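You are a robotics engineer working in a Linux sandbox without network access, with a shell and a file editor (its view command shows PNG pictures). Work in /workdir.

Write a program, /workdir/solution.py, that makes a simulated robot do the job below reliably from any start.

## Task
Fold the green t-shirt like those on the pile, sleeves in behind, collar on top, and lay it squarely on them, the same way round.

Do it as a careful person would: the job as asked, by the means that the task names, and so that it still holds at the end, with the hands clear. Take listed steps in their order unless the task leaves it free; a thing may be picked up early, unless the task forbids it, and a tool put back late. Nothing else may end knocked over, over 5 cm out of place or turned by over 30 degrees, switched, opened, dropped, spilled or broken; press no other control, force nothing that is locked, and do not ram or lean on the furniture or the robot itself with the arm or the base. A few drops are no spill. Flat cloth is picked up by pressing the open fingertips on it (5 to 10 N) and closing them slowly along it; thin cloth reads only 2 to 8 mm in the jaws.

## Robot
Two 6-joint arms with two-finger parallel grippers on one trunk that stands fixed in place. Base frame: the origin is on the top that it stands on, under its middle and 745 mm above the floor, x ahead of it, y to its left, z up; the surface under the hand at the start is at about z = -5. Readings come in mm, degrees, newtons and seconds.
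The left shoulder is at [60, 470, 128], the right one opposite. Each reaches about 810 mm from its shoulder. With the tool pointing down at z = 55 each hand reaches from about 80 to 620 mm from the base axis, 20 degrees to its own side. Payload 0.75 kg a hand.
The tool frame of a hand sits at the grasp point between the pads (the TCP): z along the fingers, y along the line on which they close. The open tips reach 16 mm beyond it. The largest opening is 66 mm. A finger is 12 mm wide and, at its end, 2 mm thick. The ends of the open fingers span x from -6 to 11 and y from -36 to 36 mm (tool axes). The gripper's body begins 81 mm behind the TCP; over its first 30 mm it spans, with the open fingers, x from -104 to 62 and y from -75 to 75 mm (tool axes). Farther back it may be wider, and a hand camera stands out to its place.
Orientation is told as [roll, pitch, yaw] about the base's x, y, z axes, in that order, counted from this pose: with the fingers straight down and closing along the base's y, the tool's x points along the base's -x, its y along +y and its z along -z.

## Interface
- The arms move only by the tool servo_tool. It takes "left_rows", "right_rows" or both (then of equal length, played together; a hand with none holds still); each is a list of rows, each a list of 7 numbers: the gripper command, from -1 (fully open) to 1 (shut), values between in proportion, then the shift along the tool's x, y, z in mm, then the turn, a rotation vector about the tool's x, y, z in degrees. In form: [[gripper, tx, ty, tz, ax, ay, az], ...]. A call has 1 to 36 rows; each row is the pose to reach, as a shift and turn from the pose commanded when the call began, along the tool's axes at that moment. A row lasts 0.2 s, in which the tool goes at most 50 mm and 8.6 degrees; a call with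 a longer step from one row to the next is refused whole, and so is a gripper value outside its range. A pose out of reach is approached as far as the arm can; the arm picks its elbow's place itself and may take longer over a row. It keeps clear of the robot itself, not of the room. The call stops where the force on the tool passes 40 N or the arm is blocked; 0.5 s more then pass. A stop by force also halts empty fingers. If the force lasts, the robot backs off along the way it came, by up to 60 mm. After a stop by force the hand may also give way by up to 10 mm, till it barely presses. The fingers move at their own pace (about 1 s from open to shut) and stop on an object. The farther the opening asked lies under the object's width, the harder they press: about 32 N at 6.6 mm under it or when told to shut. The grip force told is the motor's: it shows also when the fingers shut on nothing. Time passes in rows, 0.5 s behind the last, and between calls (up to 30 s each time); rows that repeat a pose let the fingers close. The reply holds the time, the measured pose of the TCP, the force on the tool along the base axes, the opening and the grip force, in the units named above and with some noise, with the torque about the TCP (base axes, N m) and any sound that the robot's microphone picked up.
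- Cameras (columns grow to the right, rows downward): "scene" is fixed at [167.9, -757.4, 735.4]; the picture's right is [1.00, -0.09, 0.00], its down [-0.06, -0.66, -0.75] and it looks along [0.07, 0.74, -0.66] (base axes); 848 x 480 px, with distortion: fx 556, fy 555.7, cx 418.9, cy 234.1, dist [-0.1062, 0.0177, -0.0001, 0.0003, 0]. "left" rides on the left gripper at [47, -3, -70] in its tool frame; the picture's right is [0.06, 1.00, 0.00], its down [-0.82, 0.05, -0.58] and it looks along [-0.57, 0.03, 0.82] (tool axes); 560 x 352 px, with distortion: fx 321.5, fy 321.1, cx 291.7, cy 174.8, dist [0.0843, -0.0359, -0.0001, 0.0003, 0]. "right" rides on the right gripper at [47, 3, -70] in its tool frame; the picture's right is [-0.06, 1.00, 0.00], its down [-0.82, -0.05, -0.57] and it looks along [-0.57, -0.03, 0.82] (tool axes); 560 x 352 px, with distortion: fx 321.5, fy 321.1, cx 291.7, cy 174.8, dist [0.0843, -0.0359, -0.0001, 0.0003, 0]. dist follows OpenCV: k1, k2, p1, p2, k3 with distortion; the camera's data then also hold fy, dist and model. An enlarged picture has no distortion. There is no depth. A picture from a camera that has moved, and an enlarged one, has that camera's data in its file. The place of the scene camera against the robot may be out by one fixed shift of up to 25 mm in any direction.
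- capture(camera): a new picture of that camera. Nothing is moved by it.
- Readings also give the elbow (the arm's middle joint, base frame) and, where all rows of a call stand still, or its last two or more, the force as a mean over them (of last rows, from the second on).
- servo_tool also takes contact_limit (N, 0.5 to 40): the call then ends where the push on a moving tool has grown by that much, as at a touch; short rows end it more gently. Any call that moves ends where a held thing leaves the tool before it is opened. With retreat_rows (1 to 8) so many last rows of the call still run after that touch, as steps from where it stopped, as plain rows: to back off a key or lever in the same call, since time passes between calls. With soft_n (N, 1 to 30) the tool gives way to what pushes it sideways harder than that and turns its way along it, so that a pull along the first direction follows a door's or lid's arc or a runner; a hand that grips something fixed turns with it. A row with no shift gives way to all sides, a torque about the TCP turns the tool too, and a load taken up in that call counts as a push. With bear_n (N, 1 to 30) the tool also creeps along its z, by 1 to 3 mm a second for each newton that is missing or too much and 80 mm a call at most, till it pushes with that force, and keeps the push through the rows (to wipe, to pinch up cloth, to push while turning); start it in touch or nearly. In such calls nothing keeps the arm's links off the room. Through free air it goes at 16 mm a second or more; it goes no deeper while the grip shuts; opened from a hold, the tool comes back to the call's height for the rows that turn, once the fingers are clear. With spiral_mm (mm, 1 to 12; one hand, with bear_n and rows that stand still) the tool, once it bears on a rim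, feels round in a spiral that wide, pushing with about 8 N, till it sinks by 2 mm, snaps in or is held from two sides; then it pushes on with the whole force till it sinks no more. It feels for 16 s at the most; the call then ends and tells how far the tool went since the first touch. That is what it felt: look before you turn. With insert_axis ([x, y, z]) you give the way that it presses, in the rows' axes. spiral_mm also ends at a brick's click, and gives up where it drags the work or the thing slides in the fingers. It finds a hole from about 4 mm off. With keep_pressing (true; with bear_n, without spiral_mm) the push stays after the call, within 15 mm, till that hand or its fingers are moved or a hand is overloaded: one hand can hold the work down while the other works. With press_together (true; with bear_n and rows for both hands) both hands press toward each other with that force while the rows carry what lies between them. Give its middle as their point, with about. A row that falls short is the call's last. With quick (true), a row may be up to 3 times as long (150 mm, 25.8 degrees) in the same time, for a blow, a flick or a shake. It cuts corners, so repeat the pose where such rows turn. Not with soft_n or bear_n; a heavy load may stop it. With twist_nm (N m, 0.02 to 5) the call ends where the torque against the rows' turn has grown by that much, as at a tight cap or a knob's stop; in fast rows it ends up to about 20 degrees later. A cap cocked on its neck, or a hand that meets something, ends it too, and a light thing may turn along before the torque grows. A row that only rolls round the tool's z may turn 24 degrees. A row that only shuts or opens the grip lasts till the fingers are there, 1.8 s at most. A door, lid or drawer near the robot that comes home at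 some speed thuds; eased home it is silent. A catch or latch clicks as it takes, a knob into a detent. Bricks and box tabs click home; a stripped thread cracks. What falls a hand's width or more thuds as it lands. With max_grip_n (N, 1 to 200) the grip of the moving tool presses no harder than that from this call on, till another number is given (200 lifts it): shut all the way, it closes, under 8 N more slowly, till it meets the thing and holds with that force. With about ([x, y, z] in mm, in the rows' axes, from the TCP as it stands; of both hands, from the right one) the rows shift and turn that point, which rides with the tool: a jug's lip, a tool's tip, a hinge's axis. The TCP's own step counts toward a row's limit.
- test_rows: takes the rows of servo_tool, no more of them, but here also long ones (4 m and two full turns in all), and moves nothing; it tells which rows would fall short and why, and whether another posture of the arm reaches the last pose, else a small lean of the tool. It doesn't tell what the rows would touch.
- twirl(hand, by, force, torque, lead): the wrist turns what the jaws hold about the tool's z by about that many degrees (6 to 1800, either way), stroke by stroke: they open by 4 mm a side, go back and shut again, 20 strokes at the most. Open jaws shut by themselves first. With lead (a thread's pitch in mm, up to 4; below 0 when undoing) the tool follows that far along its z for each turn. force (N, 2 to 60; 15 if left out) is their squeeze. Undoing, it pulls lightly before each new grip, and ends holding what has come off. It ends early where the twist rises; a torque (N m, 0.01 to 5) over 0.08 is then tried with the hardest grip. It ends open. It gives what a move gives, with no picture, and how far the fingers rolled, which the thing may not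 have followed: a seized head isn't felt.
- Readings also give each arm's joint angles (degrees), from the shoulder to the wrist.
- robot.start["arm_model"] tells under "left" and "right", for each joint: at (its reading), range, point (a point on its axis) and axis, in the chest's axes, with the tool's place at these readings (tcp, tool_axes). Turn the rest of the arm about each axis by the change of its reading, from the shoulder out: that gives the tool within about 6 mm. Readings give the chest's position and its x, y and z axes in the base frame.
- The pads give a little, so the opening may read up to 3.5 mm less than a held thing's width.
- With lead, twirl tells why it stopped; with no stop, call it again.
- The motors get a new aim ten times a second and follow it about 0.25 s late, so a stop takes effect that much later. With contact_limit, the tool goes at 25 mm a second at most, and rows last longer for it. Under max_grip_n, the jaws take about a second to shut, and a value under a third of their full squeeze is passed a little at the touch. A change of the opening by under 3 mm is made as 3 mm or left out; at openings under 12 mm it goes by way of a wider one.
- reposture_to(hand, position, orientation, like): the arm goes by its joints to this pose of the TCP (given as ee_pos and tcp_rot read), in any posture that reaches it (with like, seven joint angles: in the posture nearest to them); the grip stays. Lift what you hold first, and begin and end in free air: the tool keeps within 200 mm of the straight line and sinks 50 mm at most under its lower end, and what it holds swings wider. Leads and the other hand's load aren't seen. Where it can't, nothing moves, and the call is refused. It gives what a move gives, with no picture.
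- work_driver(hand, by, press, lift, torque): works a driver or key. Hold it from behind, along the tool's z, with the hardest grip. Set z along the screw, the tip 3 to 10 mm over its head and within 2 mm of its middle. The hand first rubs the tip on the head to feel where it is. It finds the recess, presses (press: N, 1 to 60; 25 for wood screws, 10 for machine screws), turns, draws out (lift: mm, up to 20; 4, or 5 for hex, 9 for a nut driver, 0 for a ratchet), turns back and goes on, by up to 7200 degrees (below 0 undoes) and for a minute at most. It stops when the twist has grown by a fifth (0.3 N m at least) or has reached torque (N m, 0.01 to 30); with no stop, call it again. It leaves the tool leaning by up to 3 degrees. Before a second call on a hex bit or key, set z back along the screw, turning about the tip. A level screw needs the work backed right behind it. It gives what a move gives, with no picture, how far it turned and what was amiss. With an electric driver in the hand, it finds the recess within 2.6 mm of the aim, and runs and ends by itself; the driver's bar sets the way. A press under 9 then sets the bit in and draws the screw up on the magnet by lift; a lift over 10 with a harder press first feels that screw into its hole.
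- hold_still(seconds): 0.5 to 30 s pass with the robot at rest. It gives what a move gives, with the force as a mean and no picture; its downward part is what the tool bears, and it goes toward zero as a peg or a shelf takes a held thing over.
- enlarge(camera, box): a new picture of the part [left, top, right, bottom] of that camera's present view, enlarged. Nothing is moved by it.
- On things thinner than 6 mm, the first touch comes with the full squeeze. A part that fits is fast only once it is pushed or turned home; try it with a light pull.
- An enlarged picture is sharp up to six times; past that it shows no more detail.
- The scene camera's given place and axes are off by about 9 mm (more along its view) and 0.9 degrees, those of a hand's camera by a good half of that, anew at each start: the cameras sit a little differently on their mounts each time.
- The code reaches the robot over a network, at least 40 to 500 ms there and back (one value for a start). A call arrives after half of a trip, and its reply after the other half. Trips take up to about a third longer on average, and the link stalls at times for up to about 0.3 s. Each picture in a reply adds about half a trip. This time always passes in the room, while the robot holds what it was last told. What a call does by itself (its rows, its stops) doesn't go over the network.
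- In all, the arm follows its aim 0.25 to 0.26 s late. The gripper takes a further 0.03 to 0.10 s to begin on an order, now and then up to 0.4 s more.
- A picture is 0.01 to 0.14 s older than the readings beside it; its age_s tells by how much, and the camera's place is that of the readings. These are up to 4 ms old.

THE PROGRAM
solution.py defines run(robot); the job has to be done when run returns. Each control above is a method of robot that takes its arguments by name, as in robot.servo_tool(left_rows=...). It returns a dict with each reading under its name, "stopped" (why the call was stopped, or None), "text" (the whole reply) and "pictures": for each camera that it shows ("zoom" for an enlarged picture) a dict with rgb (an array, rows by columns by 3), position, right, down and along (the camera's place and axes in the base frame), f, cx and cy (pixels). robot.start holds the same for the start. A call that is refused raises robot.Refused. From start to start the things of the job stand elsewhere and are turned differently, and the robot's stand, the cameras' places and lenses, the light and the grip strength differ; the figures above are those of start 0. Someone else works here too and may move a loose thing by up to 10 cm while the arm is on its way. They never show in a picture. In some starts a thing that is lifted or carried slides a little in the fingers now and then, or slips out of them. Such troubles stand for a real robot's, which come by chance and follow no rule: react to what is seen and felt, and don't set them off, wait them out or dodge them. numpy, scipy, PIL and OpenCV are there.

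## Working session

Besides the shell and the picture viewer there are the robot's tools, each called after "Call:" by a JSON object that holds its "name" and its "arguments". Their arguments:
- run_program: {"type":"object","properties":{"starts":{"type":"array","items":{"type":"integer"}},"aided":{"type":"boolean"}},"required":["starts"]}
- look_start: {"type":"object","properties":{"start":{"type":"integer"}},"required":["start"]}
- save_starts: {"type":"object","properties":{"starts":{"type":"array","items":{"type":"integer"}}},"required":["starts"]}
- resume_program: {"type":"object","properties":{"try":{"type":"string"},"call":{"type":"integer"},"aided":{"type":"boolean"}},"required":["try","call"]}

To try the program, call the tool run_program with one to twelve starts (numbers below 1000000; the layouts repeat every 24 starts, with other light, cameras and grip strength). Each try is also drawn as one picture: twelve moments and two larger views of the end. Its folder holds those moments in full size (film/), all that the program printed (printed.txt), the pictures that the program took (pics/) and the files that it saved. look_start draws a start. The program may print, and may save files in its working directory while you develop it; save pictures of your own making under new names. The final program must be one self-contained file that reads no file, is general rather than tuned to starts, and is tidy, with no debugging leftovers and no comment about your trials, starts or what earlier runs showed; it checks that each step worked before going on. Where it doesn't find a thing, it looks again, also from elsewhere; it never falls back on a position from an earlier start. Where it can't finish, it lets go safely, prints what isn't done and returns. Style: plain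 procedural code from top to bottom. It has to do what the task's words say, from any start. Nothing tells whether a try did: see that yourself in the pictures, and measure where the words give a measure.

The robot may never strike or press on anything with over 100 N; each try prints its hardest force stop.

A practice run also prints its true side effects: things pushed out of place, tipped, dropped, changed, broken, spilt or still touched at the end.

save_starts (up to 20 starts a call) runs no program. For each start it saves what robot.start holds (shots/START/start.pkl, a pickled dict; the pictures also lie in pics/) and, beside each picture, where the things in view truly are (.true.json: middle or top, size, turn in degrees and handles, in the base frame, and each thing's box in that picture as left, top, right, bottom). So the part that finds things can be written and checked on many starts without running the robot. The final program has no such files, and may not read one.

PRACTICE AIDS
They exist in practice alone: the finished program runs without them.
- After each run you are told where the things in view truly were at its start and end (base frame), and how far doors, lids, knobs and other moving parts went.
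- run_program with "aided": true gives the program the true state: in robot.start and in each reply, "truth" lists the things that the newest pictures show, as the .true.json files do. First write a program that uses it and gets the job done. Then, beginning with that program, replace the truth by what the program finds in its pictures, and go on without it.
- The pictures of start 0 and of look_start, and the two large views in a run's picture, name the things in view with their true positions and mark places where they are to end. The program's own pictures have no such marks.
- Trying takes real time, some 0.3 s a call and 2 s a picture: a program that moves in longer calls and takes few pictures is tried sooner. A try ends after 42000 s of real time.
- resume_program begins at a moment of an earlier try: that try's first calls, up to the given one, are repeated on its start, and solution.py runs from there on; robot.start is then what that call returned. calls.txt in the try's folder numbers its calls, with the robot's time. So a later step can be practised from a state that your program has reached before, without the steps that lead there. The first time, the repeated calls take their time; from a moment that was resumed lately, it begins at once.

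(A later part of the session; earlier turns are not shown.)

```bash
cd /workdir; cat src/f_carry.py src/h_spread.py
```

```text
# ---------------------------------------------------------------- pinching and carrying
# A pose is [x, y, height, line, lean x, lean y]: where the fingertips are over the table, the bearing of the
# line on which they close, and by how many degrees the fingers point away from straight down.

TIP = np.array([2.5, 0.0, 16.0])
UP = np.array([0, 0, 1.0, 0, 0, 0])
HOVER = 70.0
CARRY_TILT = 35.0
SCOOP = 34.0  # how far a finger slides to get under an edge
LEANS = np.array([(0, 0)] + [lean * heading(way) for lean in (10, 20, 30, 40, 55, 70, 85) for way in range(0, 360, 30)])
LEAN_CHANGE = np.polyval((0.01, 0.3, 0), norm(LEANS[:, None] - LEANS))  # what it costs to go from one to another


def posture(hand, pose):
    axes = rot_by(pose[..., :2:-1] * [1, -1, 0]) @ rot_z(pose[..., 3] - 90) @ DOWN
    return solve(hand, above(pose, pose[..., 2]) - axes @ TIP, axes)


def is_clear(hand, begin, end, steps):
    """Whether the hand gets from one pose to another without touching anything or flipping its wrist."""
    q = posture(hand, np.linspace(begin, end, steps + 1))
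    return (clearance(hand, q) > 8).all(axis=0) & (np.abs(np.diff(q, axis=0)) < 60).all(axis=(0, -1))


def behind_mast(hand, pose, q):
    return (np.abs(q[..., 0]) > 103) & (SIDE[hand] * pose[..., 1] < 0)


def give(hand, pose):
    """How far below the table the hand has to aim to press on it with a few newtons."""
    return 1.8 + norm(pose[:2] - SHOULDER[hand][:2]) / 165


def grasp_at(place, line, slack=15, opening=40, height=0, lean=(0, 0), choices=3):
    """A pinch along a line, give or take some degrees, with the fingers leaning across it as nearly as they can as asked."""
    return {"place": place, "line": line, "slack": slack, "opening": opening, "lean": np.array(lean), "choices": choices,
            "height": height + PILE_HEIGHT * over_pile(place), "tilts": (0,), "slide": 0, "least": 0.6}


def scoop_at(edge, inward, depth):
    """A pinch through all layers, so far in from an edge. The fingers tilt, and the lower one slides in under the cloth."""
    grasp = grasp_at(edge + depth * heading(inward), inward, opening=OPEN, choices=24)
    return dict(grasp, tilts=(42, 32), slide=depth + 10, least=5.0)


def parted(pose, grasp, opening, back=0):
    """The pose in which open fingers, if they are tilted, have their lower tip so far back from where they shut."""
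    tilt = pose[4:] @ heading(grasp["line"])
    ahead, rise = opening / 2 * heading(tilt) * bool(grasp["slide"])
    return pose + rise * UP + np.r_[(ahead - back) * heading(grasp["line"]), 0, 0, 0, 0]


def touch_down(pose, grasp):
    return parted(pose, grasp, grasp["opening"], grasp["slide"])


def pinch_poses(hand, grasp):
    """The best poses in which a hand can do a pinch, each after the degrees by which it is off what is asked."""
    if hand not in grasp:
        turn, lean, tilt, flip = np.array(list(itertools.product(
            range(-grasp["slack"], grasp["slack"] + 1, 15), range(-40, 41, 10), grasp["tilts"], (0, 180)))).T
        line = grasp["line"] + turn
        height = grasp["height"] + arm[hand]["touch"] + np.abs(lean) / 7 + tilt / 25
        poses = joined(grasp["place"], np.c_[height, line + flip], placed(np.c_[tilt, lean], 0, line))
        off = 1.3 * np.abs(turn) + norm(lean[:, None] * heading(line + 90) - grasp["lean"]) + np.abs(tilt - tilt[0])
        begins = np.array([touch_down(pose, grasp) for pose in poses])
        clear = is_clear(hand, poses - give(hand, poses[0]) * UP, begins, 1) & is_clear(hand, begins, begins + HOVER * UP, 1)
        grasp[hand] = sorted(zip(off[clear].round(), poses[clear]), key=lambda choice: choice[0])[:grasp["choices"]]
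    return grasp[hand]


def poses_along(hand, pose, stops):
    """Poses for stops, or None. The hand keeps its lean against the cloth as far as its reach allows.

    A stop is (x, y, height, turn since the pinch).
    """
    lean = seen_from(pose[4:], 0, pose[3]).clip((-CARRY_TILT, -90), (CARRY_TILT, 90))
    stops, leans = np.array(stops)[:, None], placed(LEANS + lean, 0, pose[3])
    goals = joined(stops + (0, 0, 0, pose[3]), placed(leans, 0, stops[..., 3]))
    q = posture(hand, goals)
    costs = np.where((clearance(hand, q) > 8) & ~behind_mast(hand, goals, q), norm(LEANS * [1, 1.5]), np.inf)
    for i in reversed(range(len(stops) - 1)) if np.isfinite(costs.min(axis=1)).all() else ():
        flips = np.abs(q[i, :, None, 3::2] - q[i + 1, :, 3::2]).max(axis=-1) > 190
        costs[i] += np.where(flips, np.inf, LEAN_CHANGE + costs[i + 1]).min(axis=1)
    poses, last = [pose], 0
    for choices, cost in zip(goals, costs + costs.min(axis=1).max()):
        batches = np.split(np.argsort(cost + LEAN_CHANGE[last])[:np.isfinite(cost).sum()], [4])
        last = next((i for batch in batches if len(batch) for i in batch[is_clear(hand, poses[-1], choices[batch], 6)]), None)
        if last is None:
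            return None
        poses.append(choices[last])
    return poses


def rows_through(poses, paces, calm=0):
    """Postures, one a row, that take the hands through their poses together, or None.

    The first legs, so many as are to be calm, are smoothed over one swing of hanging cloth, so that it ends at rest.
    """
    changes = np.diff(list(poses.values()), axis=1)
    counts = np.maximum(norm(changes[..., :3]) / paces, norm(changes[..., 3:]) / (0.2 * np.array(paces) + 2)).max(axis=0)
    rows = {}
    for hand, way in poses.items():
        legs = [np.linspace(a, b, int(count) + 2)[1:] for a, b, count in zip(way, way[1:], counts)]
        if calm:
            legs[:calm] = [ndimage.uniform_filter1d(np.vstack([way[0], *legs[:calm], way[calm], way[calm]]), 5, 0, mode="nearest")]
        rows[hand] = posture(hand, np.vstack(legs))
    return rows if np.isfinite(list(rows.values())).all() and arms_apart(rows) else None


def arms_apart(rows, margin=8):
    """Whether two arms keep clear of each other and of the cloth that is stretched between their hands."""
    if len(rows) == 1:
        return True
    left, right = (arm_balls(hand, rows[hand]) for hand in HANDS)
    cloth = np.linspace(left[:, -1], right[:, -1], 12, axis=1)
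    return gap(left, right).min() > margin and gap(cloth, np.hstack([left[:, 2:11], right[:, 2:11]])).min() > 0


def from_mast(first, second):
    """How far a straight edge of cloth between two points stays from the mast."""
    return gap(joined(np.linspace(first, second, 12, axis=-2)[..., :3], [0]), MAST_BALLS)


def passes_mast(stops, level=np.inf):
    """Whether the cloth between the hands, or what hangs from it down to some level, gets past the mast on their way."""
    ways = [np.minimum(np.linspace(way[:-1], way[1:], 8), (np.inf, np.inf, level, 0)) for way in stops.values()]
    return np.all(from_mast(ways[0], ways[-1]) > np.minimum(ways[0][..., 2] / 5, 25))


def twists_in(way):
    """By how much a hand's lean against the cloth has changed at each stop."""
    return [norm(pose[4:] - placed(way[1][4:], 0, pose[3] - way[1][3])) for pose in way[1:-1]]


def plan_carry(grasps, stops, paces, calm=0):
    """How the hands pinch and carry cloth through stops, at so many mm a row to each. None if they cannot."""
    if not passes_mast(stops):
        return None
    choices = []
    for hand, grasp in grasps.items():
        away = stops[hand][-1] + np.r_[-0.5 * grasp["slide"] * heading(grasp["line"] + stops[hand][-1][3]), HOVER - grasp["slide"] / 2, 0]
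        ways = [(off, poses_along(hand, pose, stops[hand] + [away])) for off, pose in pinch_poses(hand, grasp)]
        choices.append([(off + np.mean(twists_in(way)) + twists_in(way)[-1], off, way, posture(hand, np.array(way)))
                        for off, way in ways if way])
        if not choices[-1]:
            return None
    for choice in sorted(itertools.product(*choices), key=lambda choice: sum(option[0] for option in choice)):
        _, offs, poses, postures = (dict(zip(grasps, column)) for column in zip(*choice))
        legs = {"carry": ({hand: way[:-1] for hand, way in poses.items()}, paces, calm),
                "away": ({hand: way[-2:] for hand, way in poses.items()}, (45,)),
                "down": ({hand: [touch_down(way[0], grasps[hand]) + rise * UP for rise in (HOVER, HOVER, 9, -give(hand, way[0]))]
                          for hand, way in poses.items()}, (40, 31, 8))}
        plan = arms_apart(postures) and {name: rows_through(*leg) for name, leg in legs.items()}
        if plan and all(plan.values()):
            return dict(plan, grasps=grasps, poses=poses, off=sum(offs.values()),
                        twist=np.max([twists_in(way) for way in poses.values()]))
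    return None


def play(rows, opening):
    return drive({hand: [(q, opening) for q in way] for hand, way in rows.items()})


def let_go(hands):
    """Open the fingers where they are, rise and draw the arms in."""
    play({hand: [arm[hand]["q"]] for hand in hands}, OPEN)
    for hand in hands:
        tcp, axes = tool_pose(hand, arm[hand]["q"])
        q = solve(hand, tcp + [0, 0, 40] - 30 * axes[:, 2], axes)
        if np.isfinite(q[0]) and tcp[2] < world["table"] + 100:
            play({hand: joint_steps(arm[hand]["q"], q)}, OPEN)
        tuck(hand)


def tip_height(hand):
    tcp, axes = tool_pose(hand, true_joints(hand))
    return (tcp + axes @ TIP)[2] - world["table"]


def closing(hand, pose, grasp, press):
    """The rows in which fingers that have touched down slide in, if they are to, and shut."""
    width = reading(hand, "width").clip(0, OPEN)
    pose, depth = pose + UP * (tip_height(hand) - parted(pose, grasp, width)[2]), press * give(hand, pose)
    steps = [(width, 0, depth), (SHUT, 0, depth)]
    if grasp["slide"]:
        outside, under = (grasp["slide"] - np.array([0, SCOOP])) * (width > 50)
        steps = [*np.linspace((width, outside, -2.5), (width, under, -2.5), 5),
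                 *np.linspace((width, under, 0), (SHUT, 0, 0), 7), (SHUT, 0, 0)]
    rows = [(posture(hand, parted(pose, grasp, width, back) - depth * UP), width) for width, back, depth in steps]
    return [(arm[hand]["q"] if np.isnan(q[0]) else q, width) for q, width in rows]


def pinch(plan, opening):
    """Set the open fingertips down on the cloth, press with a few newtons and shut them. True if all hold cloth."""
    grasps, poses = plan["grasps"], {hand: way[0] for hand, way in plan["poses"].items()}
    play({hand: way[1:] for hand, way in plan["down"].items()}, opening)
    if any(tip_height(hand) > touch_down(pose, grasps[hand])[2] + 22 for hand, pose in poses.items()):
        return False
    for press in (1.0, -0.5):
        if drive({hand: closing(hand, pose, grasps[hand], press) for hand, pose in poses.items()}):
            for hand, pose in poses.items():
                arm[hand]["touch"] = np.clip(arm[hand]["touch"] + np.clip((tip_height(hand) - pose[2]) / 2, -3, 1.5), -4, 10)
            return all(reading(hand, "width") > grasp["least"] for hand, grasp in grasps.items())
    return False


def come_over(plan, opening):
    """Bring the hands over their pinches, in whichever order they get past each other."""
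    for order in (list(plan["down"]), list(plan["down"])[::-1]):
        tuck(OTHER[order[0]])
        if all(go_to(hand, plan["down"][hand][0], opening, make_room=False) for hand in order):
            return True
    return False


def carry_out(plan):
    """Pinch, carry and let go. True if the cloth stayed in the fingers all the way."""
    hands = list(plan["grasps"])
    opening = max(grasp["opening"] for grasp in plan["grasps"].values())
    log("PLAN", *[f"{h[0]} {w[0]} -> {w[-2]}" for h, w in plan["poses"].items()])  #DBG
    done = (come_over(plan, opening) and pinch(plan, opening) and play(plan["carry"], SHUT)
            and all(reading(hand, "width") > 0.3 for hand in hands))
    if done and play({hand: [arm[hand]["q"], *way] for hand, way in plan["away"].items()}, 26):
        for hand in hands:
            tuck(hand)
    else:
        let_go(hands)
    log("RESULT", done)  #DBG
    return done


# ---------------------------------------------------------------- spreading the shirt out

ROOMY = np.array([300.0, 0.0])  # where both hands move most freely


def ease_map(hand, height, line):
    """A coarse map of a hand's ease. It may lean across the line of a pinch, or any way if there is no line."""
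    leans = LEANS[::2] if line is None else np.outer((0, 20, -20, 30, -30, 40, -40), heading(line + 90))
    poses = joined(GRID[::10, ::10], [height + 10])
    where = free_top() if line is not None else distance_to(world["top"]) < 40 + 10 * height
    todo = where[::10, ::10] & (norm(poses - SHOULDER[hand]) < 850)
    need = np.full(todo.shape, 100.0)
    for lean, turn in itertools.product(leans, range(0, 360, 90) if line is None else (line, line + 180)):
        q = posture(hand, joined(poses[todo], [turn], lean))
        clear = (clearance(hand, q) > 8) & ~behind_mast(hand, poses[todo], q)
        need[todo] = np.where(clear, norm(lean) * (0.4 if line is None else 1.1), 100)
        todo &= need == 100
    return ndimage.gaussian_filter(-need ** 2 / 100, 0.7)


def ease(hand, points, height=0, line=None):
    """Zero where a hand gets with its fingers upright, and down to -100 the more it has to lean to get there."""
    key = hand, 140 * round(height / 140), None if line is None else round(line / 15) % 12 * 15
    if key not in world:
        world[key] = ease_map(*key)
    return ndimage.map_coordinates(world[key], (points.T + EXTENT) / (10 * CELL), order=1, cval=-100)


def ease_for_both(first, second, turns=(0, 45, 90, 135)):
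    """The ease of two pinches, whichever hand does which. They may be turned so far against the line between them."""
    def best(hand, points):
        return np.max([ease(hand, points, 0, bearing(first[0] - second[0]) + turn) for turn in turns], axis=0)

    return np.max([best("left", left) + best("right", right) - 0.2 * np.maximum(0, 40 + right[:, 1] - left[:, 1])
                   for left, right in ((first, second), (second, first))], axis=0)


def sites(shape, reach, angles=range(0, 360, 10)):
    """Scores, places and angles at which a shape fits on the table and is in reach, the best first."""
    footprint = np.vstack([rim_of(shape, 60), rim_of((shape + shape.mean(axis=0)) / 2, 90)])
    room = np.minimum(depth_in(world["top"]), 3 * depth_in(~pile_cells(8))).clip(None, 50)
    lattice = GRID[::10, ::10][world["top"][::10, ::10]]
    found = []
    for angle in angles:
        fit = at(room, lattice[:, None] + placed(footprint, 0, angle))
        fit = fit.mean(axis=1) + np.interp(fit.min(axis=1), (-300, -50, 50), (-90, -30, 30))
        fit -= np.maximum(inside(shape.astype(np.float32), seen_from(0, lattice, angle)) + 65, 0) ** 2 / 130
        stays_up = at(world["top"], lattice[:, None] + placed(footprint, 0, angle)).mean(axis=1) > 0.72
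        fits = stays_up & (fit >= min(-90, fit.max()))
        score = fit[fits] + reach(lambda point: placed(point, lattice[fits], angle))
        found.append(joined(score[:, None], lattice[fits], [angle]))
    found = np.vstack(found)
    found = found[found[:, 0] > -150]
    while len(found):
        score, *origin, angle = found[found[:, 0].argmax()]
        yield score, np.array(origin), angle
        found = found[(norm(found[:, 1:3] - origin) > 35) | (np.abs(wrap(found[:, 3] - angle)) > 15)]


def edge_grasp(shirt, point, inset=16, line=None):
    """A pinch just inside a point of the shirt's outline, along a line or else inward."""
    cloth = GRID[shirt["mask"]]
    inward = unit(cloth[norm(cloth - point) < 45].mean(axis=0) - point)
    return grasp_at(point + inset * inward, bearing(inward) if line is None else line, 90, choices=4)


def corner_near(shirt, place, outward, within=45):
    """The point of the outline, near a place, that reaches farthest in a direction."""
    outline = shirt["outline"]
    distances = norm(outline - place)
    return outline[np.argmax(outline @ unit(outward) - 0.3 * distances - 5 * np.maximum(distances - within, 0))]


def hang_by_one(grasp):
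    """A plan to lift the shirt by one place till it hangs free, and to trail it out on the table."""
    length = 500
    shape = np.array([(0, 20), (-420, 105), (-length, 90), (-length, -90), (-420, -105), (0, -20)])
    for hand in sorted(HANDS, key=lambda hand: norm(grasp["place"] - SHOULDER[hand][:2])):
        if not pinch_poses(hand, grasp):
            continue
        found = sites(shape, lambda put: ease(hand, put((0, 0))) + ease(hand, put((-length, 0)), length)
                      + 2 * ease_for_both(put((0, 0)), put((30 - length, 0))))
        for _, end, angle in itertools.islice(found, 100):
            begin = placed((-length - 10, 0), end, angle)
            turn = wrap(angle - grasp["line"] + 180)
            stops = [(*grasp["place"], grasp["height"] + 60, 0), (*(0.6 * grasp["place"] + 0.4 * begin), 330, 0.4 * turn),
                     (*begin, length + 30, turn), (*(begin + end) / 2, length / 2 + 20, turn), (*end, 12, turn)]
            plan = plan_carry({hand: grasp}, {hand: stops}, (35, 80, 80, 50, 50), 3)
            if plan:
                return dict(plan, trail=angle, middle=(begin + end) / 2)
    return None


def trailing(depth, short=0):
    """The ways (ahead, height) of two hands that lay out hanging cloth of some depth, or short of its lowest part."""
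    run = depth + 30 - short
    return np.array([[(-run, depth + 25), (-run, run + 10) if short else (-run / 2, run / 2), (0, 12)]] * 2)


def stops_on(way, end, angle, turn=0):
    return [(*(end + ahead * heading(angle)), height, turn) for ahead, height in way]


def lay_at(grasps, ends, turn, angle, ways, pace):
    """A plan for the hands to lift cloth, turn it and follow their ways, which lead along a bearing to their ends."""
    places = np.array([grasp["place"] for grasp in grasps.values()])
    begins, top, middle = ends + ways[:, 0, :1] * heading(angle), ways[0, 0, 1] + 7, places.mean(axis=0)
    shares, options = np.array([[0.2], [0.6]]), []
    straight = middle + shares * (begins.mean(axis=0) - middle)
    for detour in (0, 0.3, 0.6, 1):
        swung = placed((places - middle)[:, None], straight + detour * (ROOMY - straight), shares[:, 0] * turn)
        stops = {hand: [(*places[i], 60, 0), (*swung[i, 0], 0.8 * top, 0.2 * turn), (*swung[i, 1], top + 10, 0.6 * turn),
                        (*begins[i], top, turn)] + stops_on(ways[i], ends[i], angle, turn) for i, hand in enumerate(grasps)}
        reach = sum(ease(hand, points, top).sum() for hand, points in zip(grasps, swung))
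        options.append((reach - 11 * detour + 30 * passes_mast(stops, 100) + 300 * passes_mast(stops), stops))
    stops = max(options, key=lambda option: option[0])[1]
    return plan_carry(grasps, stops, [35, 1.5 * pace, 1.5 * pace, 1.2 * pace, 8] + [pace] * (len(ways[0]) - 1), 4)


def hang_by_two(grasps, width, shape, ways, later, sides=(1, -1), pace=50, flaw=lambda plan: max(plan["twist"] - 55, 0)):
    """A plan to lift the shirt by two places, stretch it between them and lay it out on the table along two ways.

    The shape that it takes lies behind the grasps (x below zero), which end at y = +-width / 2; a side of -1 mirrors it.
    Later tells the ease of the next pinch, given a function that puts points of the shape where they come to lie.
    A plan's flaw is taken off its score.
    """
    options, ends = [], np.array([(0, width / 2), (0, -width / 2)])
    for hands, side in itertools.product((HANDS, HANDS[::-1]), sides):
        def reach(put):
            backs = [put(side * end + (way[:, 0].min(), 0)) for end, way in zip(ends, ways)]
            now = sum(ease(hand, put(side * end)) + ease(hand, back, ways[0, 0, 1]) for hand, end, back in zip(hands, ends, backs))
            low, high = (from_mast(*(above(back, height) for back in backs)) for height in (100, ways[0, 0, 1]))
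            return 3 * now + np.minimum(low - 60, 0) / 3 - 200 * (high < 25) + 2 * later(lambda point: put(np.multiply(point, (1, side))))

        if all(pinch_poses(hand, grasp) for hand, grasp in zip(hands, grasps)):
            across = bearing(grasps[0]["place"] - grasps[1]["place"]) - 90 * side
            found = itertools.islice(sites(shape * [1, side], reach, across + np.arange(-160, 161, 10)), 100)
            options += [(score + DICE.uniform(0, 4), origin, angle, angle - across, hands, side) for score, origin, angle in found]
    best, bar = None, -150
    for score, origin, angle, turn, hands, side in sorted(options, reverse=True):
        plan = score > bar and lay_at(dict(zip(hands, grasps)), placed(side * ends, origin, angle), turn, angle, ways, pace)
        if plan:
            plan.update(middle=origin + shape[:, 0].mean() * heading(angle), score=score - flaw(plan))
            if plan["score"] > (best["score"] if best else -150):
                best = plan
            bar = max(bar, plan["score"]) + 6
    return best


def best_of(plans):
    return max(filter(None, plans), key=lambda plan: plan["score"], default=None)


def ways_to_stretch(shirt, trail, least):
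    """Named plans for a shirt that has been trailed out along a bearing: take it by both ends, or else by the far one."""
    outline = shirt["outline"]
    held = outline[np.argmax(outline @ heading(trail))]
    far = outline[np.argmax(norm(outline - held))]
    log("LENGTH", norm(far - held))  #DBG
    grasps = [edge_grasp(shirt, end) for end in (held, far)]
    width = norm(grasps[0]["place"] - grasps[1]["place"])
    shape = np.array([(0, 0.52), (-150, 0.42), (-290, 0.22), (-290, -0.22), (-150, -0.42), (0, -0.52)]) * (1, width)

    def shoulders(put):
        return sum(ease_for_both(put((-150, 190 * side)), put((-270, 30 * side))) for side in (1, -1)) / 3

    yield "stretch", width > least and hang_by_two(grasps, width, shape, trailing(280), shoulders)
    yield "trail", hang_by_one(edge_grasp(shirt, far))


def lay_flat(grasps, pair, side, spare):
    """A plan to lay the shirt flat by grasps at two points of its pattern, named clockwise. Side -1 turns it over."""
    def local(points):
        return seen_from(points, pair.mean(axis=0), bearing(pair[0] - pair[1]) - 90)

    def later(put):
        return np.max([ease_for_both(*map(put, local(SIDE_FOLD * (1, side))), [90]) for side in (1, -1)], axis=0)

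    width, depth, sideways = norm(pair[0] - pair[1]) - spare, -local(PATTERN)[:, 0].min() - 15, pair[0, 0] != pair[1, 0]
    plans = [hang_by_two(grasps, width, local(PATTERN if sideways else BODY), trailing(depth), later, [side])]
    if sideways and not (plans[0] and plans[0]["score"] > -40):
        plans.append(hang_by_two(grasps, width, local(BODY), trailing(depth, 140), later, [side]))
    return best_of(plans)


def lay_by(shirt, places, pair, side):
    """A plan to lay the shirt flat by two places on its outline, which are two given points of its pattern."""
    line, inset = bearing(places[0] - places[1]), 12 if pair[0, 0] > SEAM[0] else 16
    spare = 10 if pair[0, 0] > SEAM[0] else max(norm(pair[0] - pair[1]) - norm(places[0] - places[1]), 28)
    return lay_flat([edge_grasp(shirt, place, inset, line) for place in places], pair, side, spare)


def open_places(shirt, lie, pair):
    """Where two points of the pattern are on the shirt's outline, if both lie open there."""
    layers, places = layers_of(lie), on_table(pair, lie)
    for point, place in zip(pair, places):
        if sum(inside(layer, place)[0] > -12 for layer in layers) > 1 and abs(point @ heading(lie[3]) - lie[4]) > 50:
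            return None
    if pair[0, 0] > SEAM[0]:
        found = np.array([corner_near(shirt, place, np.zeros(2)) for place in places])
        neck_shows = at(shirt["outside"], on_table(np.array([NECK, NECK * MIRROR]), lie)).max() < 14
        return found if neck_shows and norm(found - places).max() < 22 else None
    found = np.array([corner_near(shirt, place, place - shirt["middle"]) for place in places])
    return found if norm(found - places).max() < 65 and abs(norm(found[0] - found[1]) - norm(places[0] - places[1])) < 75 else None


def lays_from(shirt, lie, side):
    """Plans to lay a shirt whose lie is known flat, the best first. Side -1 turns it over.

    Cloth that is turned over in the fingers leaves a flap beyond them, so pinches that are not turned count for more.
    """
    pairs = {"shoulders": (SHOULDERS, 80, 25), "hem": ((HEM * MIRROR, HEM), 65, 50),
             "left side": ((HEM, SLEEVE_TIP), 35, 0), "right side": ((SLEEVE_TIP * MIRROR, HEM * MIRROR), 35, 0),
             "collar": ((NECK, NECK * MIRROR), 10, -30)}
    plans = []
    for name, (pair, *merits) in pairs.items():
        places = open_places(shirt, lie, np.array(pair))
        plan = places is not None and lay_by(shirt, places, np.array(pair), side)
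        if plan:
            turned = np.mean([(len(lie) > 3 and point @ heading(lie[3]) > lie[4]) != (side < 0) for point in pair])
            merit = np.interp(turned, (0, 1), merits) - norm(places - on_table(np.array(pair), lie)).mean() / 2
            plans.append((DICE.uniform(0, 10) + merit + plan["score"], name, plan))
        if places is not None: log("OPTION", name, side, plan and np.array([turned, merit, plan["score"], plan["twist"]]))  #DBG
    return [item[1:] for item in sorted(plans, reverse=True)]


def lay_again(shirt, lie, side):
    """A plan to take a shirt with one fold by that fold's ends and lay it with its shoulders in reach. Side -1 turns it over."""
    x, y = seen_from(shirt["outline"], 0, lie[2] + lie[3]).T
    grasps = [edge_grasp(shirt, shirt["outline"][np.argmax(end * y + 1.5 * x)]) for end in (1, -1)]
    first, second = (grasp["place"] for grasp in grasps)
    shape, shoulders = (seen_from(points, (first + second) / 2, bearing(first - second) - 90)
                        for points in (corners_of(shirt), on_table(SHOULDERS, lie)))
    return norm(first - second) > 350 and hang_by_two(grasps, norm(first - second), shape, trailing(-shape[:, 0].min()),
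                                                      lambda put: ease_for_both(*map(put, shoulders)), [side])


def ways_to_flatten(shirt):
    """Named plans to lay the shirt flat, face up if that can be done, by places that its print, outline or hem tell."""
    lie, hem = recognise(shirt), find_hem(shirt)
    if lie is not None:
        side = 1 if lies_face_up(shirt, lie) else -1
        lays = lays_from(shirt, lie, side)
        if len(lie) > 3 and open_places(shirt, lie, SHOULDERS) is not None:
            upward = side * np.sign(lie[4] - SHOULDERS.mean(axis=0) @ heading(lie[3]))
            if upward < 0 or "shoulders" not in dict(lays):
                yield "again", lay_again(shirt, lie, upward)
        yield from lays
    if shirt["eggs"]:
        yield from lays_from(shirt, np.r_[placed(-EGGS, *shirt["eggs"]), shirt["eggs"][1]], 1)
    if hem is not None:
        wide, printed = shirt["area"] > 90000, len(shirt["print"]) > 60
        for way in (1, -1) if not wide else (1,) if printed else (-1, 1):
            yield "edge", lay_by(shirt, hem[::-1], np.array([HEM * MIRROR, HEM]), way)
        if wide:
            yield from lays_from(shirt, np.r_[hem.mean(axis=0), bearing(hem[1] - hem[0]) + 90], 1 if printed else -1)
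    if lie is not None and not (side > 0 and shirt["area"] > 95000):
        yield from lays_from(shirt, lie, -side)


def ways_to_shake_out(shirt, last):
    """Plans to hang the shirt from a place that sticks out, away from where two hands held it last."""
    held = [way[-1][:2] for way in last["poses"].values()] if len(last.get("poses", ())) == 2 else []

    def merit(corner):
        return DICE.uniform(0, 15) + norm(corner - shirt["middle"]) + min([200] + [norm(corner - end) for end in held])

    for corner in sorted(corners_of(shirt), key=merit, reverse=True):
        yield hang_by_one(edge_grasp(shirt, corner))
    for place in DICE.choice(GRID[shirt["mask"]], 20):
        yield hang_by_one(grasp_at(place, 0, 90, height=10))
```

```bash
cd /workdir; cat src/g_shirt.py src/c_move.py
```

```text
# ---------------------------------------------------------------- seeing the shirt

BULK = 1.5e6  # the shirt's area times its thickness, however it is folded


def look_at(place, shift=(0, 0), height=500):
    """A list with a picture from over a place, by whichever hand gets there."""
    for hand in sorted(HANDS, key=lambda hand: norm(place - SHOULDER[hand][:2])):
        tuck(OTHER[hand])
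        pictures = look_from(hand, above(place + shift, height), above(place), np.copysign(150, arm[hand]["q"][5]))
        if pictures:
            return pictures
    return []


def outline_of(mask):
    contours = cv2.findContours(mask.astype(np.uint8), cv2.RETR_EXTERNAL, cv2.CHAIN_APPROX_NONE)[0]
    return max(contours, key=len)[:, 0, ::-1] * CELL - EXTENT


def cloth_pixels(picture):
    """One where a picture shows green cloth or its print, zero elsewhere, and a half where it is too dark to tell."""
    green = ndimage.binary_fill_holes(greenness(picture["rgb"]) > 0.15)
    light = cv2.GaussianBlur(picture["rgb"][..., 0], (0, 0), 0.8)
    return np.maximum(green, 0.49 * (light < 0.25 * np.percentile(light, 90))).astype(np.float32)


def from_above(pictures, height):
    """Cloth and colours on a level, each cell as it shows from most nearly overhead, and how often it shows."""
    total, weights, count = 0, 1e-12, 0
    for picture in pictures:
        if height not in picture:
            layers, shown = on_map(picture, np.dstack([np.uint8(255 * cloth_pixels(picture)), picture["rgb"]]), above(GRID, height))
            eye = camera_pose(picture)[0]
            picture[height] = layers, (shown / (1 + (norm(GRID - eye[:2]) / (0.2 * eye[2])) ** 2) ** 4).astype(np.float32)
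        layers, weight = picture[height]
        total, weights, count = total + layers * weight[..., None], weights + weight, count + (weight > 0)
    layers = total / weights[..., None]
    return layers[..., 0] > 127, layers[..., 1:], count


def print_pose(printed, colours):
    """The middle of the three eggs on the shirt and the way to its collar, or None if they do not all show."""
    depth, eggs = cv2.GaussianBlur(distance_to(~printed), (0, 0), 2), []
    for _ in range(3):
        if depth.max() < 6:
            return None
        distance = norm(GRID - GRID.reshape(-1, 2)[depth.argmax()])
        egg = printed & (distance < 20)
        red, _, blue = colours[egg].mean(axis=0)
        eggs.append((blue / red, *GRID[egg].mean(axis=0)))
        depth[distance < 28] = 0
    orange, white, blue = np.array(sorted(eggs))[:, 1:]
    if 60 < norm(blue - orange) < 100 and norm(orange + blue - 2 * white) < 22:
        return white, bearing(blue - orange) + 90
    return None


def shirt_in(pictures, where, height=4):
    """The shirt as some pictures show it in a part of the map, or None, and how many of them show each cell."""
    cloth, colours, count = from_above(pictures, height)
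    cloth = without_specks(cloth & where, 3)
    main, rest = largest_part(cloth), without_specks(cloth & largest_part(distance_to(cloth) < 22), 20)
    parted_by_print = (rest & ~main).any()
    mask = ndimage.binary_fill_holes(largest_part(~without_specks(~(main | rest), 36 if parted_by_print else 5)))
    if mask.sum() * CELL ** 2 < 12000:
        return None, count
    inner = distance_to(~mask) > 6
    printed = inner & (colours[..., 0] > 1.45 * np.median(colours[inner, 0]))
    return {"mask": mask, "outline": outline_of(mask), "middle": GRID[mask].mean(axis=0), "outside": distance_to(mask),
            "area": mask.sum() * CELL ** 2, "print": GRID[printed], "eggs": print_pose(printed, colours), "light": colours[..., 1],
            "room": distance_to(~where)}, count


def see_shirt(near):
    """Look at the shirt from several places, till all of its outline has shown twice. None if it is not on the table."""
    pictures, target, shirt, first = [], near, None, DICE.uniform(0, 360)
    for k in range(9):
        pictures += look_at(target, 70 * heading(first + 137 * k), 520 - 40 * (k % 3))
        if not pictures:
            continue
        shirt, count = shirt_in(pictures, free_top())
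        missing = world["top"] & ((shirt["outside"] < 12) & (count < 2) if shirt else (norm(GRID) < 650) & (count == 0))
        if shirt and k >= 2 and missing.sum() * CELL ** 2 < 300 * (k - 1):
            break
        target = GRID[largest_part(missing)].mean(axis=0) if missing.any() else shirt["middle"] if shirt else near
    if shirt and shirt["area"] < 80000:
        shirt = shirt_in(pictures, free_top(), round(BULK / shirt["area"] / 2))[0]
    if shirt: save_state("shirt", shirt=dict(shirt, pictures=pictures, outside=None, light=None, room=None))  #DBG
    return shirt


def see_pile(corners):
    """Pictures from over some corners of the pile."""
    return [picture for corner in corners
            for picture in look_at(world["pile"][0], placed(0.42 * PILE_SIZE * corner, 0, world["pile"][1]), 420)]


def relief(pictures, points):
    """How high the cloth lies over a grid of points, or zero: the level at which its grain matches best between pictures."""
    def soft(image, radius):
        return cv2.GaussianBlur(image, (0, 0), radius)

    images = []
    for picture in pictures:
        light = np.log(picture["rgb"].sum(axis=2, dtype=np.float32) + 20)
        bare = without_specks((cloth_pixels(picture) < 0.5) & (in_view(picture) > 0), 24)
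        images.append(np.dstack([soft(light, 1) - soft(light, 3), ~ndimage.binary_fill_holes(~bare)]))
    levels, matches = np.arange(0, 130, 3), [np.full(points.shape[:2], -2.0)]
    for level in levels[1:]:
        views, shown = map(np.array, zip(*[on_map(*view, above(points, level)) for view in zip(pictures, images)]))
        grain = shown * np.array([view / np.sqrt(soft(view ** 2, 2) + 1e-6) for view in views[..., 0]])
        count = shown.sum(axis=0)
        match = soft((grain.sum(axis=0) ** 2 - (grain ** 2).sum(axis=0)) / np.maximum(count ** 2 - count, 6), 2)
        matches.append(np.where((shown * views[..., 1] < 0.5).all(axis=0) & (count > 2), match, -3))
    return ndimage.median_filter(levels[np.argmax(matches, axis=0)], 5)


def pile_is_bare():
    """Whether the pile's own print shows. If it does, note where the pile lies now."""
    views = []
    for corners in ([(1, 1), (-1, -1)], [(-1, 1), (0, 0), (1, -1)]):
        views += prints_near(see_pile(corners), placed((-EGGS_BELOW_MIDDLE, 0), *world["pile"]), 135)
        if len(views) > 1:
            places = np.array([[back_project(picture, eggs, height) for picture, eggs in views] for height in range(130)])
            eggs = places[places.std(axis=1).sum(axis=(1, 2)).argmin()].mean(axis=0)
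            log("PILE", eggs[:, 2].mean() - world["table"], eggs[:, :2].mean(axis=0) - placed((-EGGS_BELOW_MIDDLE, 0), *world["pile"]))  #DBG
            if abs(eggs[0, 2] - world["table"] - EGG_HEIGHT) < 7:
                set_pile(eggs)
                return True
    return False


# ---------------------------------------------------------------- the shirt's pattern
# In the pattern x runs from the hem to the collar. A fold is (bearing, distance): what lies beyond that line is
# turned over. A lie is [x, y, angle] of the pattern on the table, followed by its folds.

HEM, ARMPIT, CUFF, SLEEVE_TIP, SEAM, NECK, COLLAR = HALF_PATTERN = np.array(
    [[0, 158], [243, 158], [234, 197], [315, 237], [378, 147], [411, 67], [426, 52]], float)
MIRROR = np.array([1, -1])
PATTERN = np.vstack([HALF_PATTERN, [417, 0], HALF_PATTERN[::-1] * MIRROR])
BODY = PATTERN[np.abs(PATTERN[:, 1]) <= HEM[1]]
SHOULDERS = (NECK + SEAM) / 2 * np.array([(1, 1), MIRROR])
EGGS = np.array([263.0, 0.0])
PRINT = EGGS + ([[x, y] for x in (-15, 0, 15) for y in (-41, 0, 41)] + [[50, y] for y in (-55, -20, 20, 55)])
BEND = 14.0  # the length of cloth that a fold takes up
SIDE_FOLD = np.array([(16, 90), (388, 78)], float)  # the pinches for a side's fold
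TOP_LENGTH = 228.0  # from the points of the collar to the last fold


def turned_over(points, fold):
    out = heading(fold[0])
    beyond = np.maximum(points @ out - fold[1], 0)[..., None]
    return points - (2 * beyond - np.minimum(beyond, BEND)) * out


def on_table(points, lie):
    """Where points of the pattern have got to."""
    for fold in lie[3:].reshape(-1, 2):
        points = turned_over(points, fold)
    return placed(points, lie[:2], lie[2])


def cut(polygon, beyond):
    """The part of a polygon in which a linear measure, given at its corners, is above zero."""
    corners = []
    for i in range(len(polygon)):
        if (beyond[i - 1] > 0) != (beyond[i] > 0):
            corners.append(polygon[i] + (polygon[i - 1] - polygon[i]) * beyond[i] / (beyond[i] - beyond[i - 1]))
        if beyond[i] > 0:
            corners.append(polygon[i])
    return np.reshape(corners, (-1, 2))


def layers_of(lie, pattern=PATTERN):
    """The flat pieces between the folds, as polygons on the table."""
    layers = [pattern]
    for fold in lie[3:].reshape(-1, 2):
        pieces = [cut(layer, side * (layer @ heading(fold[0]) - fold[1] - bend))
                  for side, bend in ((-1, 0), (1, BEND)) for layer in layers]
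        layers = [turned_over(piece, fold) for piece in pieces if len(piece)]
    return [placed(layer, lie[:2], lie[2]).astype(np.float32) for layer in layers]


def inside(polygon, points):
    return np.array([cv2.pointPolygonTest(polygon, point, True) for point in np.reshape(points, (-1, 2)).tolist()])


def rim_of(polygon, step):
    return np.vstack([np.linspace(a, b, int(norm(b - a) / step) + 1, endpoint=False)
                      for a, b in zip(polygon, np.roll(polygon, -1, axis=0))])


def refined(shirt, lie, sleeves=1.0):
    """The lie near a given one that fits the shirt's outline best, and by how much it misses on average.

    Cloth that is missing from the sleeves counts with the weight given, and cloth beyond the bare table very little.
    """
    outline, rim = shirt["outline"][::len(shirt["outline"]) // 90], rim_of(PATTERN, 35)
    outline, outside = outline[at(shirt["room"], outline) > 6], np.minimum(shirt["outside"], shirt["room"] + shirt["outside"] / 8)
    weights = np.where(np.abs(rim[:, 1]) > HEM[1], sleeves, 1.0)

    def misfit(x):
        whole, body = (np.max([inside(layer, outline) for layer in layers_of(x, part)], axis=0) for part in (PATTERN, BODY))
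        beyond = ndimage.map_coordinates(outside, (on_table(rim, x).T + EXTENT) / CELL, float, order=1)
        return np.r_[sleeves * whole + (1 - sleeves) * np.clip(0, body, whole), weights * beyond, 0.01 * (x - lie)]

    fit = least_squares(lambda x: misfit(lie + x - 1000), np.full(len(lie), 1000.0), diff_step=2e-4, loss="soft_l1",
                        f_scale=4, max_nfev=25, ftol=1e-3)
    return lie + fit.x - 1000, np.abs(fit.fun[:-len(lie)]).sum() / len(outline)


def profile(points, middle):
    """How far points reach from a middle in 72 directions."""
    return ((points - middle) @ np.array([heading(angle) for angle in range(0, 360, 5)]).T).max(axis=0)


def fit_one_fold(shirt):
    """The lie with one fold that explains the shirt's outline best, and by how much it misses."""
    def middle(points):
        moments = cv2.moments(cv2.convexHull(points.astype(np.float32)))
        return np.array([moments["m10"], moments["m01"]]) / moments["m00"]

    seen, guesses = profile(shirt["outline"], middle(shirt["outline"])), []
    for angle, depth in itertools.product(range(0, 360, 10), range(0, 260, 25)):
        fold = [angle, (PATTERN @ heading(angle)).max() - depth]
        corners = np.vstack(layers_of(np.r_[0, 0, 0, fold]))
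        own = profile(corners, middle(corners))
        errors = [norm(np.roll(own, k) - seen) for k in range(72)]
        turn = 5 * np.argmin(errors)
        guesses.append((min(errors), np.r_[placed(-middle(corners), middle(shirt["outline"]), turn), turn, fold]))
    tried = []
    for _, lie in sorted(guesses, key=lambda guess: guess[0]):
        if len(tried) < 14 and all(np.abs(wrap(lie[2:4] - other[2:4])).max() > 22 for other in tried):
            tried.append(lie)
    return min((refined(shirt, lie) for lie in tried), key=lambda fit: fit[1])


def lies_flat(shirt):
    """Whether the print shows and the cloth fills the shirt's body round it, as far as that is over the bare table."""
    if not shirt["eggs"]:
        return False
    body = placed(np.mgrid[0:SEAM[0]:5, -HEM[1]:HEM[1]:5].T.reshape(-1, 2) - EGGS, *shirt["eggs"])
    body = body[at(shirt["room"], body) > 4]
    DBG["flat"] = len(body), at(shirt["mask"], body).mean()  #DBG
    return at(shirt["mask"], body).mean() > 0.87


def recognise(shirt):
    """The lie, flat or with one fold, that explains the outline. None if there is none, or if the print tells it."""
    if shirt["area"] > 113000:
        if shirt["eggs"]:
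            return None
        lie, miss = min((refined(shirt, np.r_[placed((-215, 0), shirt["middle"], turn), turn], 0.1)
                         for turn in range(0, 360, 45)), key=lambda fit: fit[1])
        log("FIT flat", lie, miss)  #DBG
        if miss < 14:
            return lie
    if shirt["area"] > 78000:
        lie, miss = fit_one_fold(shirt)
        log("FIT", lie, miss)  #DBG
        if miss < 11:
            return lie
    return None


def corners_of(shirt):
    return cv2.approxPolyDP(cv2.convexHull(shirt["outline"].astype(np.float32)), 6, True)[:, 0].astype(float)


def find_hem(shirt):
    """The ends of the straight edge that looks most like the hem, or None."""
    found = []
    for ends in map(np.array, itertools.permutations(corners_of(shirt), 2)):
        length, edge = norm(ends[1] - ends[0]), np.linspace(*ends, 15)
        x, y = seen_from(shirt["outline"], edge[7], bearing(ends[1] - ends[0])).T
        bend = max(-y.min(), at(shirt["outside"], edge).max())
        if 235 < length < 335 and bend < 24:
            blunt = max(np.abs(x[y < 70]).max() - length / 2 - 10, 0)
            near_print = max(190 - np.median(norm(shirt["print"] - edge[7])), 0) if len(shirt["print"]) > 60 else 0
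            found.append((abs(length - 305) / 2 + bend + blunt + near_print, ends))
    doubt, ends = min(found, key=lambda item: item[0], default=(np.inf, None))
    DBG["doubt"] = doubt  #DBG
    return ends if doubt < 50 else None


def lies_face_up(shirt, lie):
    """Whether the front is uppermost in the part of the shirt that is not turned over."""
    spots = on_table(PRINT, lie)
    shows = np.array([(norm(shirt["print"] - spot) < 20).sum() > 12 for spot in spots])
    layers = layers_of(lie)
    if len(layers) == 1:
        return shows.mean() > 0.3
    light = np.log(shirt["light"] + 5).astype(np.float32)
    creases = cv2.dilate(cv2.morphologyEx(light, cv2.MORPH_BLACKHAT, np.ones((7, 7))), np.ones((11, 11)))
    turned = PRINT @ heading(lie[3]) > lie[4]
    scores = {}
    for top in (0, 1):
        rim = rim_of(layers[top], 8)
        rim = rim[inside(layers[1 - top], rim) > 20]
        open_to_view = (turned == top) | (inside(layers[top], spots) < 0)
        for up in (False, True):
            expected = open_to_view & (turned != up)
            scores[up, top] = (10 * np.median(at(creases, rim)) if len(rim) else 0) - (expected != shows).sum()
    log("face", scores)  #DBG
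    return max(scores, key=scores.get)[0]


# ---------------------------------------------------------------- moving

STICTION = np.array([0.25, 0.25, 0.45, 0.2, 0.1, 0.25])  # by how much each joint stops short of its aim


def sag(q):
    """By how much the joints give under the arm's weight."""
    elbow, wrist, tcp = (point[:2] @ heading(q[0]) / 500 for point in chain(q)[:3])
    return np.array([0, 0.7 * tcp, 0.8 * (tcp - elbow), 0, 0.6 * (tcp - wrist), 0])


def settle_aim(hand):
    """Give the arm an absolute aim where it stands, from which later rows count."""
    q = true_joints(hand)
    tcp, axes = chain(read_joints(hand) - sag(q))[2:]
    try:
        link["reply"] = link["robot"].reposture_to(
            hand=hand, position=(tcp + SHOULDER[hand]).tolist(), like=reading(hand, "joint angles").tolist(),
            orientation=Rotation.from_matrix(axes @ DOWN).as_euler("xyz", degrees=True).tolist())
    except link["robot"].Refused:
        log("sync refused")  #DBG
        return
    arm[hand].update(aim=(tcp, axes), q=q, lead=np.zeros(6), unsure=False)
    log_reply("sync", [hand])  #DBG


def rows_for(hand, path):
    """The rows for a path, with the aim and the joints' lead that they end with."""
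    (origin, frame), last, lead = (arm[hand][key] for key in ("aim", "q", "lead"))
    rows, turn = [], np.zeros(3)
    for q, opening in path:
        lead, last = np.clip(lead + (q - last) / 2, -STICTION, STICTION), q
        tcp, axes = chain(q - arm[hand]["fix"][JOINTS] - sag(q) + lead)[2:]
        short = turn_of(frame.T @ axes)
        turn = min((short, short - 360 * unit(short)), key=lambda choice: norm(choice - turn))
        rows.append(np.r_[1 - 2 * opening / OPEN, frame.T @ (tcp - origin), turn].tolist())
    return rows, (tcp, axes), lead


def drive(paths):
    """Play rows of (joint angles, opening) for one or both hands. True if all of them were reached."""
    count = max(len(path) for path in paths.values())
    paths = {hand: path + [path[-1]] * (count - len(path)) for hand, path in paths.items()}
    first = 0
    while first < count:
        turns = np.max([norm(np.array(rows_for(hand, path[first:first + 36])[0])[:, 4:]) for hand, path in paths.items()], axis=0)
        last = first + next((i for i, turn in enumerate(turns) if turn > 175), len(turns))
        plans = {hand: rows_for(hand, path[first:last]) for hand, path in paths.items()}
        try:
            reply = link["reply"] = link["robot"].servo_tool(**{f"{hand}_rows": plans[hand][0] for hand in paths}, quick=True)
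            reached = not reply["stopped"] and "out of reach" not in reply["text"]
        except link["robot"].Refused:
            log("REFUSED")  #DBG
            reached = False
        for hand, (_, aim, lead) in plans.items():
            q, opening = paths[hand][last - 1]
            arm[hand].update(aim=aim, q=q, lead=lead, opening=opening)
            if not reached:
                arm[hand].update(aim=chain(read_joints(hand))[2:], q=true_joints(hand), unsure=True)
        log_reply("drive", list(paths))  #DBG
        if not reached:
            return False
        first = last
    return True


def joint_steps(begin, end, pace=1.0):
    """Postures from one to another, so close together that each makes a row."""
    for count in itertools.count(max(1, int(np.abs(end - begin).max() / (10 * pace)))):
        steps = np.linspace(begin, end, count + 1)
        tcp, axes = chain(steps)[2:]
        if norm(np.diff(tcp, axis=0)).max() < 42 * pace and norm(turn_of(inverse(axes[:-1]) @ axes[1:])).max() < 7.5 * pace:
            return list(steps[1:])


def route(hand, goal):
    """Postures by which the empty hand gets to a goal without touching anything, or None."""
    begin, other = arm[hand]["q"], arm[OTHER[hand]]["q"]
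    margin = min(20, clearance(hand, begin, other) - 2, clearance(hand, goal, other) - 2)
    lowest = min(world["table"] + 120, *(tool_pose(hand, q)[0][2] - 5 for q in (begin, goal)))

    def drawn_in(q, share, scatter):
        q = np.r_[q[0], (q + (TUCKED - q) * share)[1:5], q[5]] + scatter * DICE.normal(size=6)
        return q.clip(*(JOINT_RANGE + (4, -4)).T) if scatter else q

    plain = [(0, 0), (.3, 0), (0, .3), (.3, .3), (.6, 0), (0, .6), (.6, .6), (1, .3), (.3, 1), (1, 1)]
    detours = [(*shares, 0) for shares in plain] + list(DICE.uniform(0, [0.7, 0.7, 30], (200, 3)))
    for leave, arrive, scatter in detours if clearance(hand, goal, other) > 4 else ():
        stops = [begin, drawn_in(begin, leave, scatter), drawn_in(goal, arrive, scatter), goal]
        legs = [(a, b) for a, b in zip(stops, stops[1:]) if norm(a - b) > 0]
        way = np.vstack([goal] + [np.linspace(a, b, 2 + int(np.abs(b - a).max() / 3)) for a, b in legs])
        if clearance(hand, way, other).min() > margin and tool_pose(hand, way)[0][:, 2].min() > lowest:
            return [q for a, b in legs for q in joint_steps(a, b, pace=2.0) + [b]] + [goal]
    return None


def go_to(hand, goal, opening=OPEN, rest=0, make_room=True):
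    """Move an empty hand through free air and let it rest for some rows. True if it got there."""
    if arm[hand]["unsure"]:
        settle_aim(hand)
    way = route(hand, goal)
    if way is None and make_room and arm[OTHER[hand]]["opening"] > SHUT and tuck(OTHER[hand]):
        way = route(hand, goal)
    return way is not None and drive({hand: [(q, opening) for q in way + [goal] * rest]})


def tuck(hand):
    """Draw an arm in over its own foot, out of the other's way and view."""
    q = arm[hand]["q"]
    goal = np.r_[np.clip(q[0], -110, 110), TUCKED[1:5], q[5]]
    return norm(goal - q) < 5 or go_to(hand, goal, make_room=False)
```

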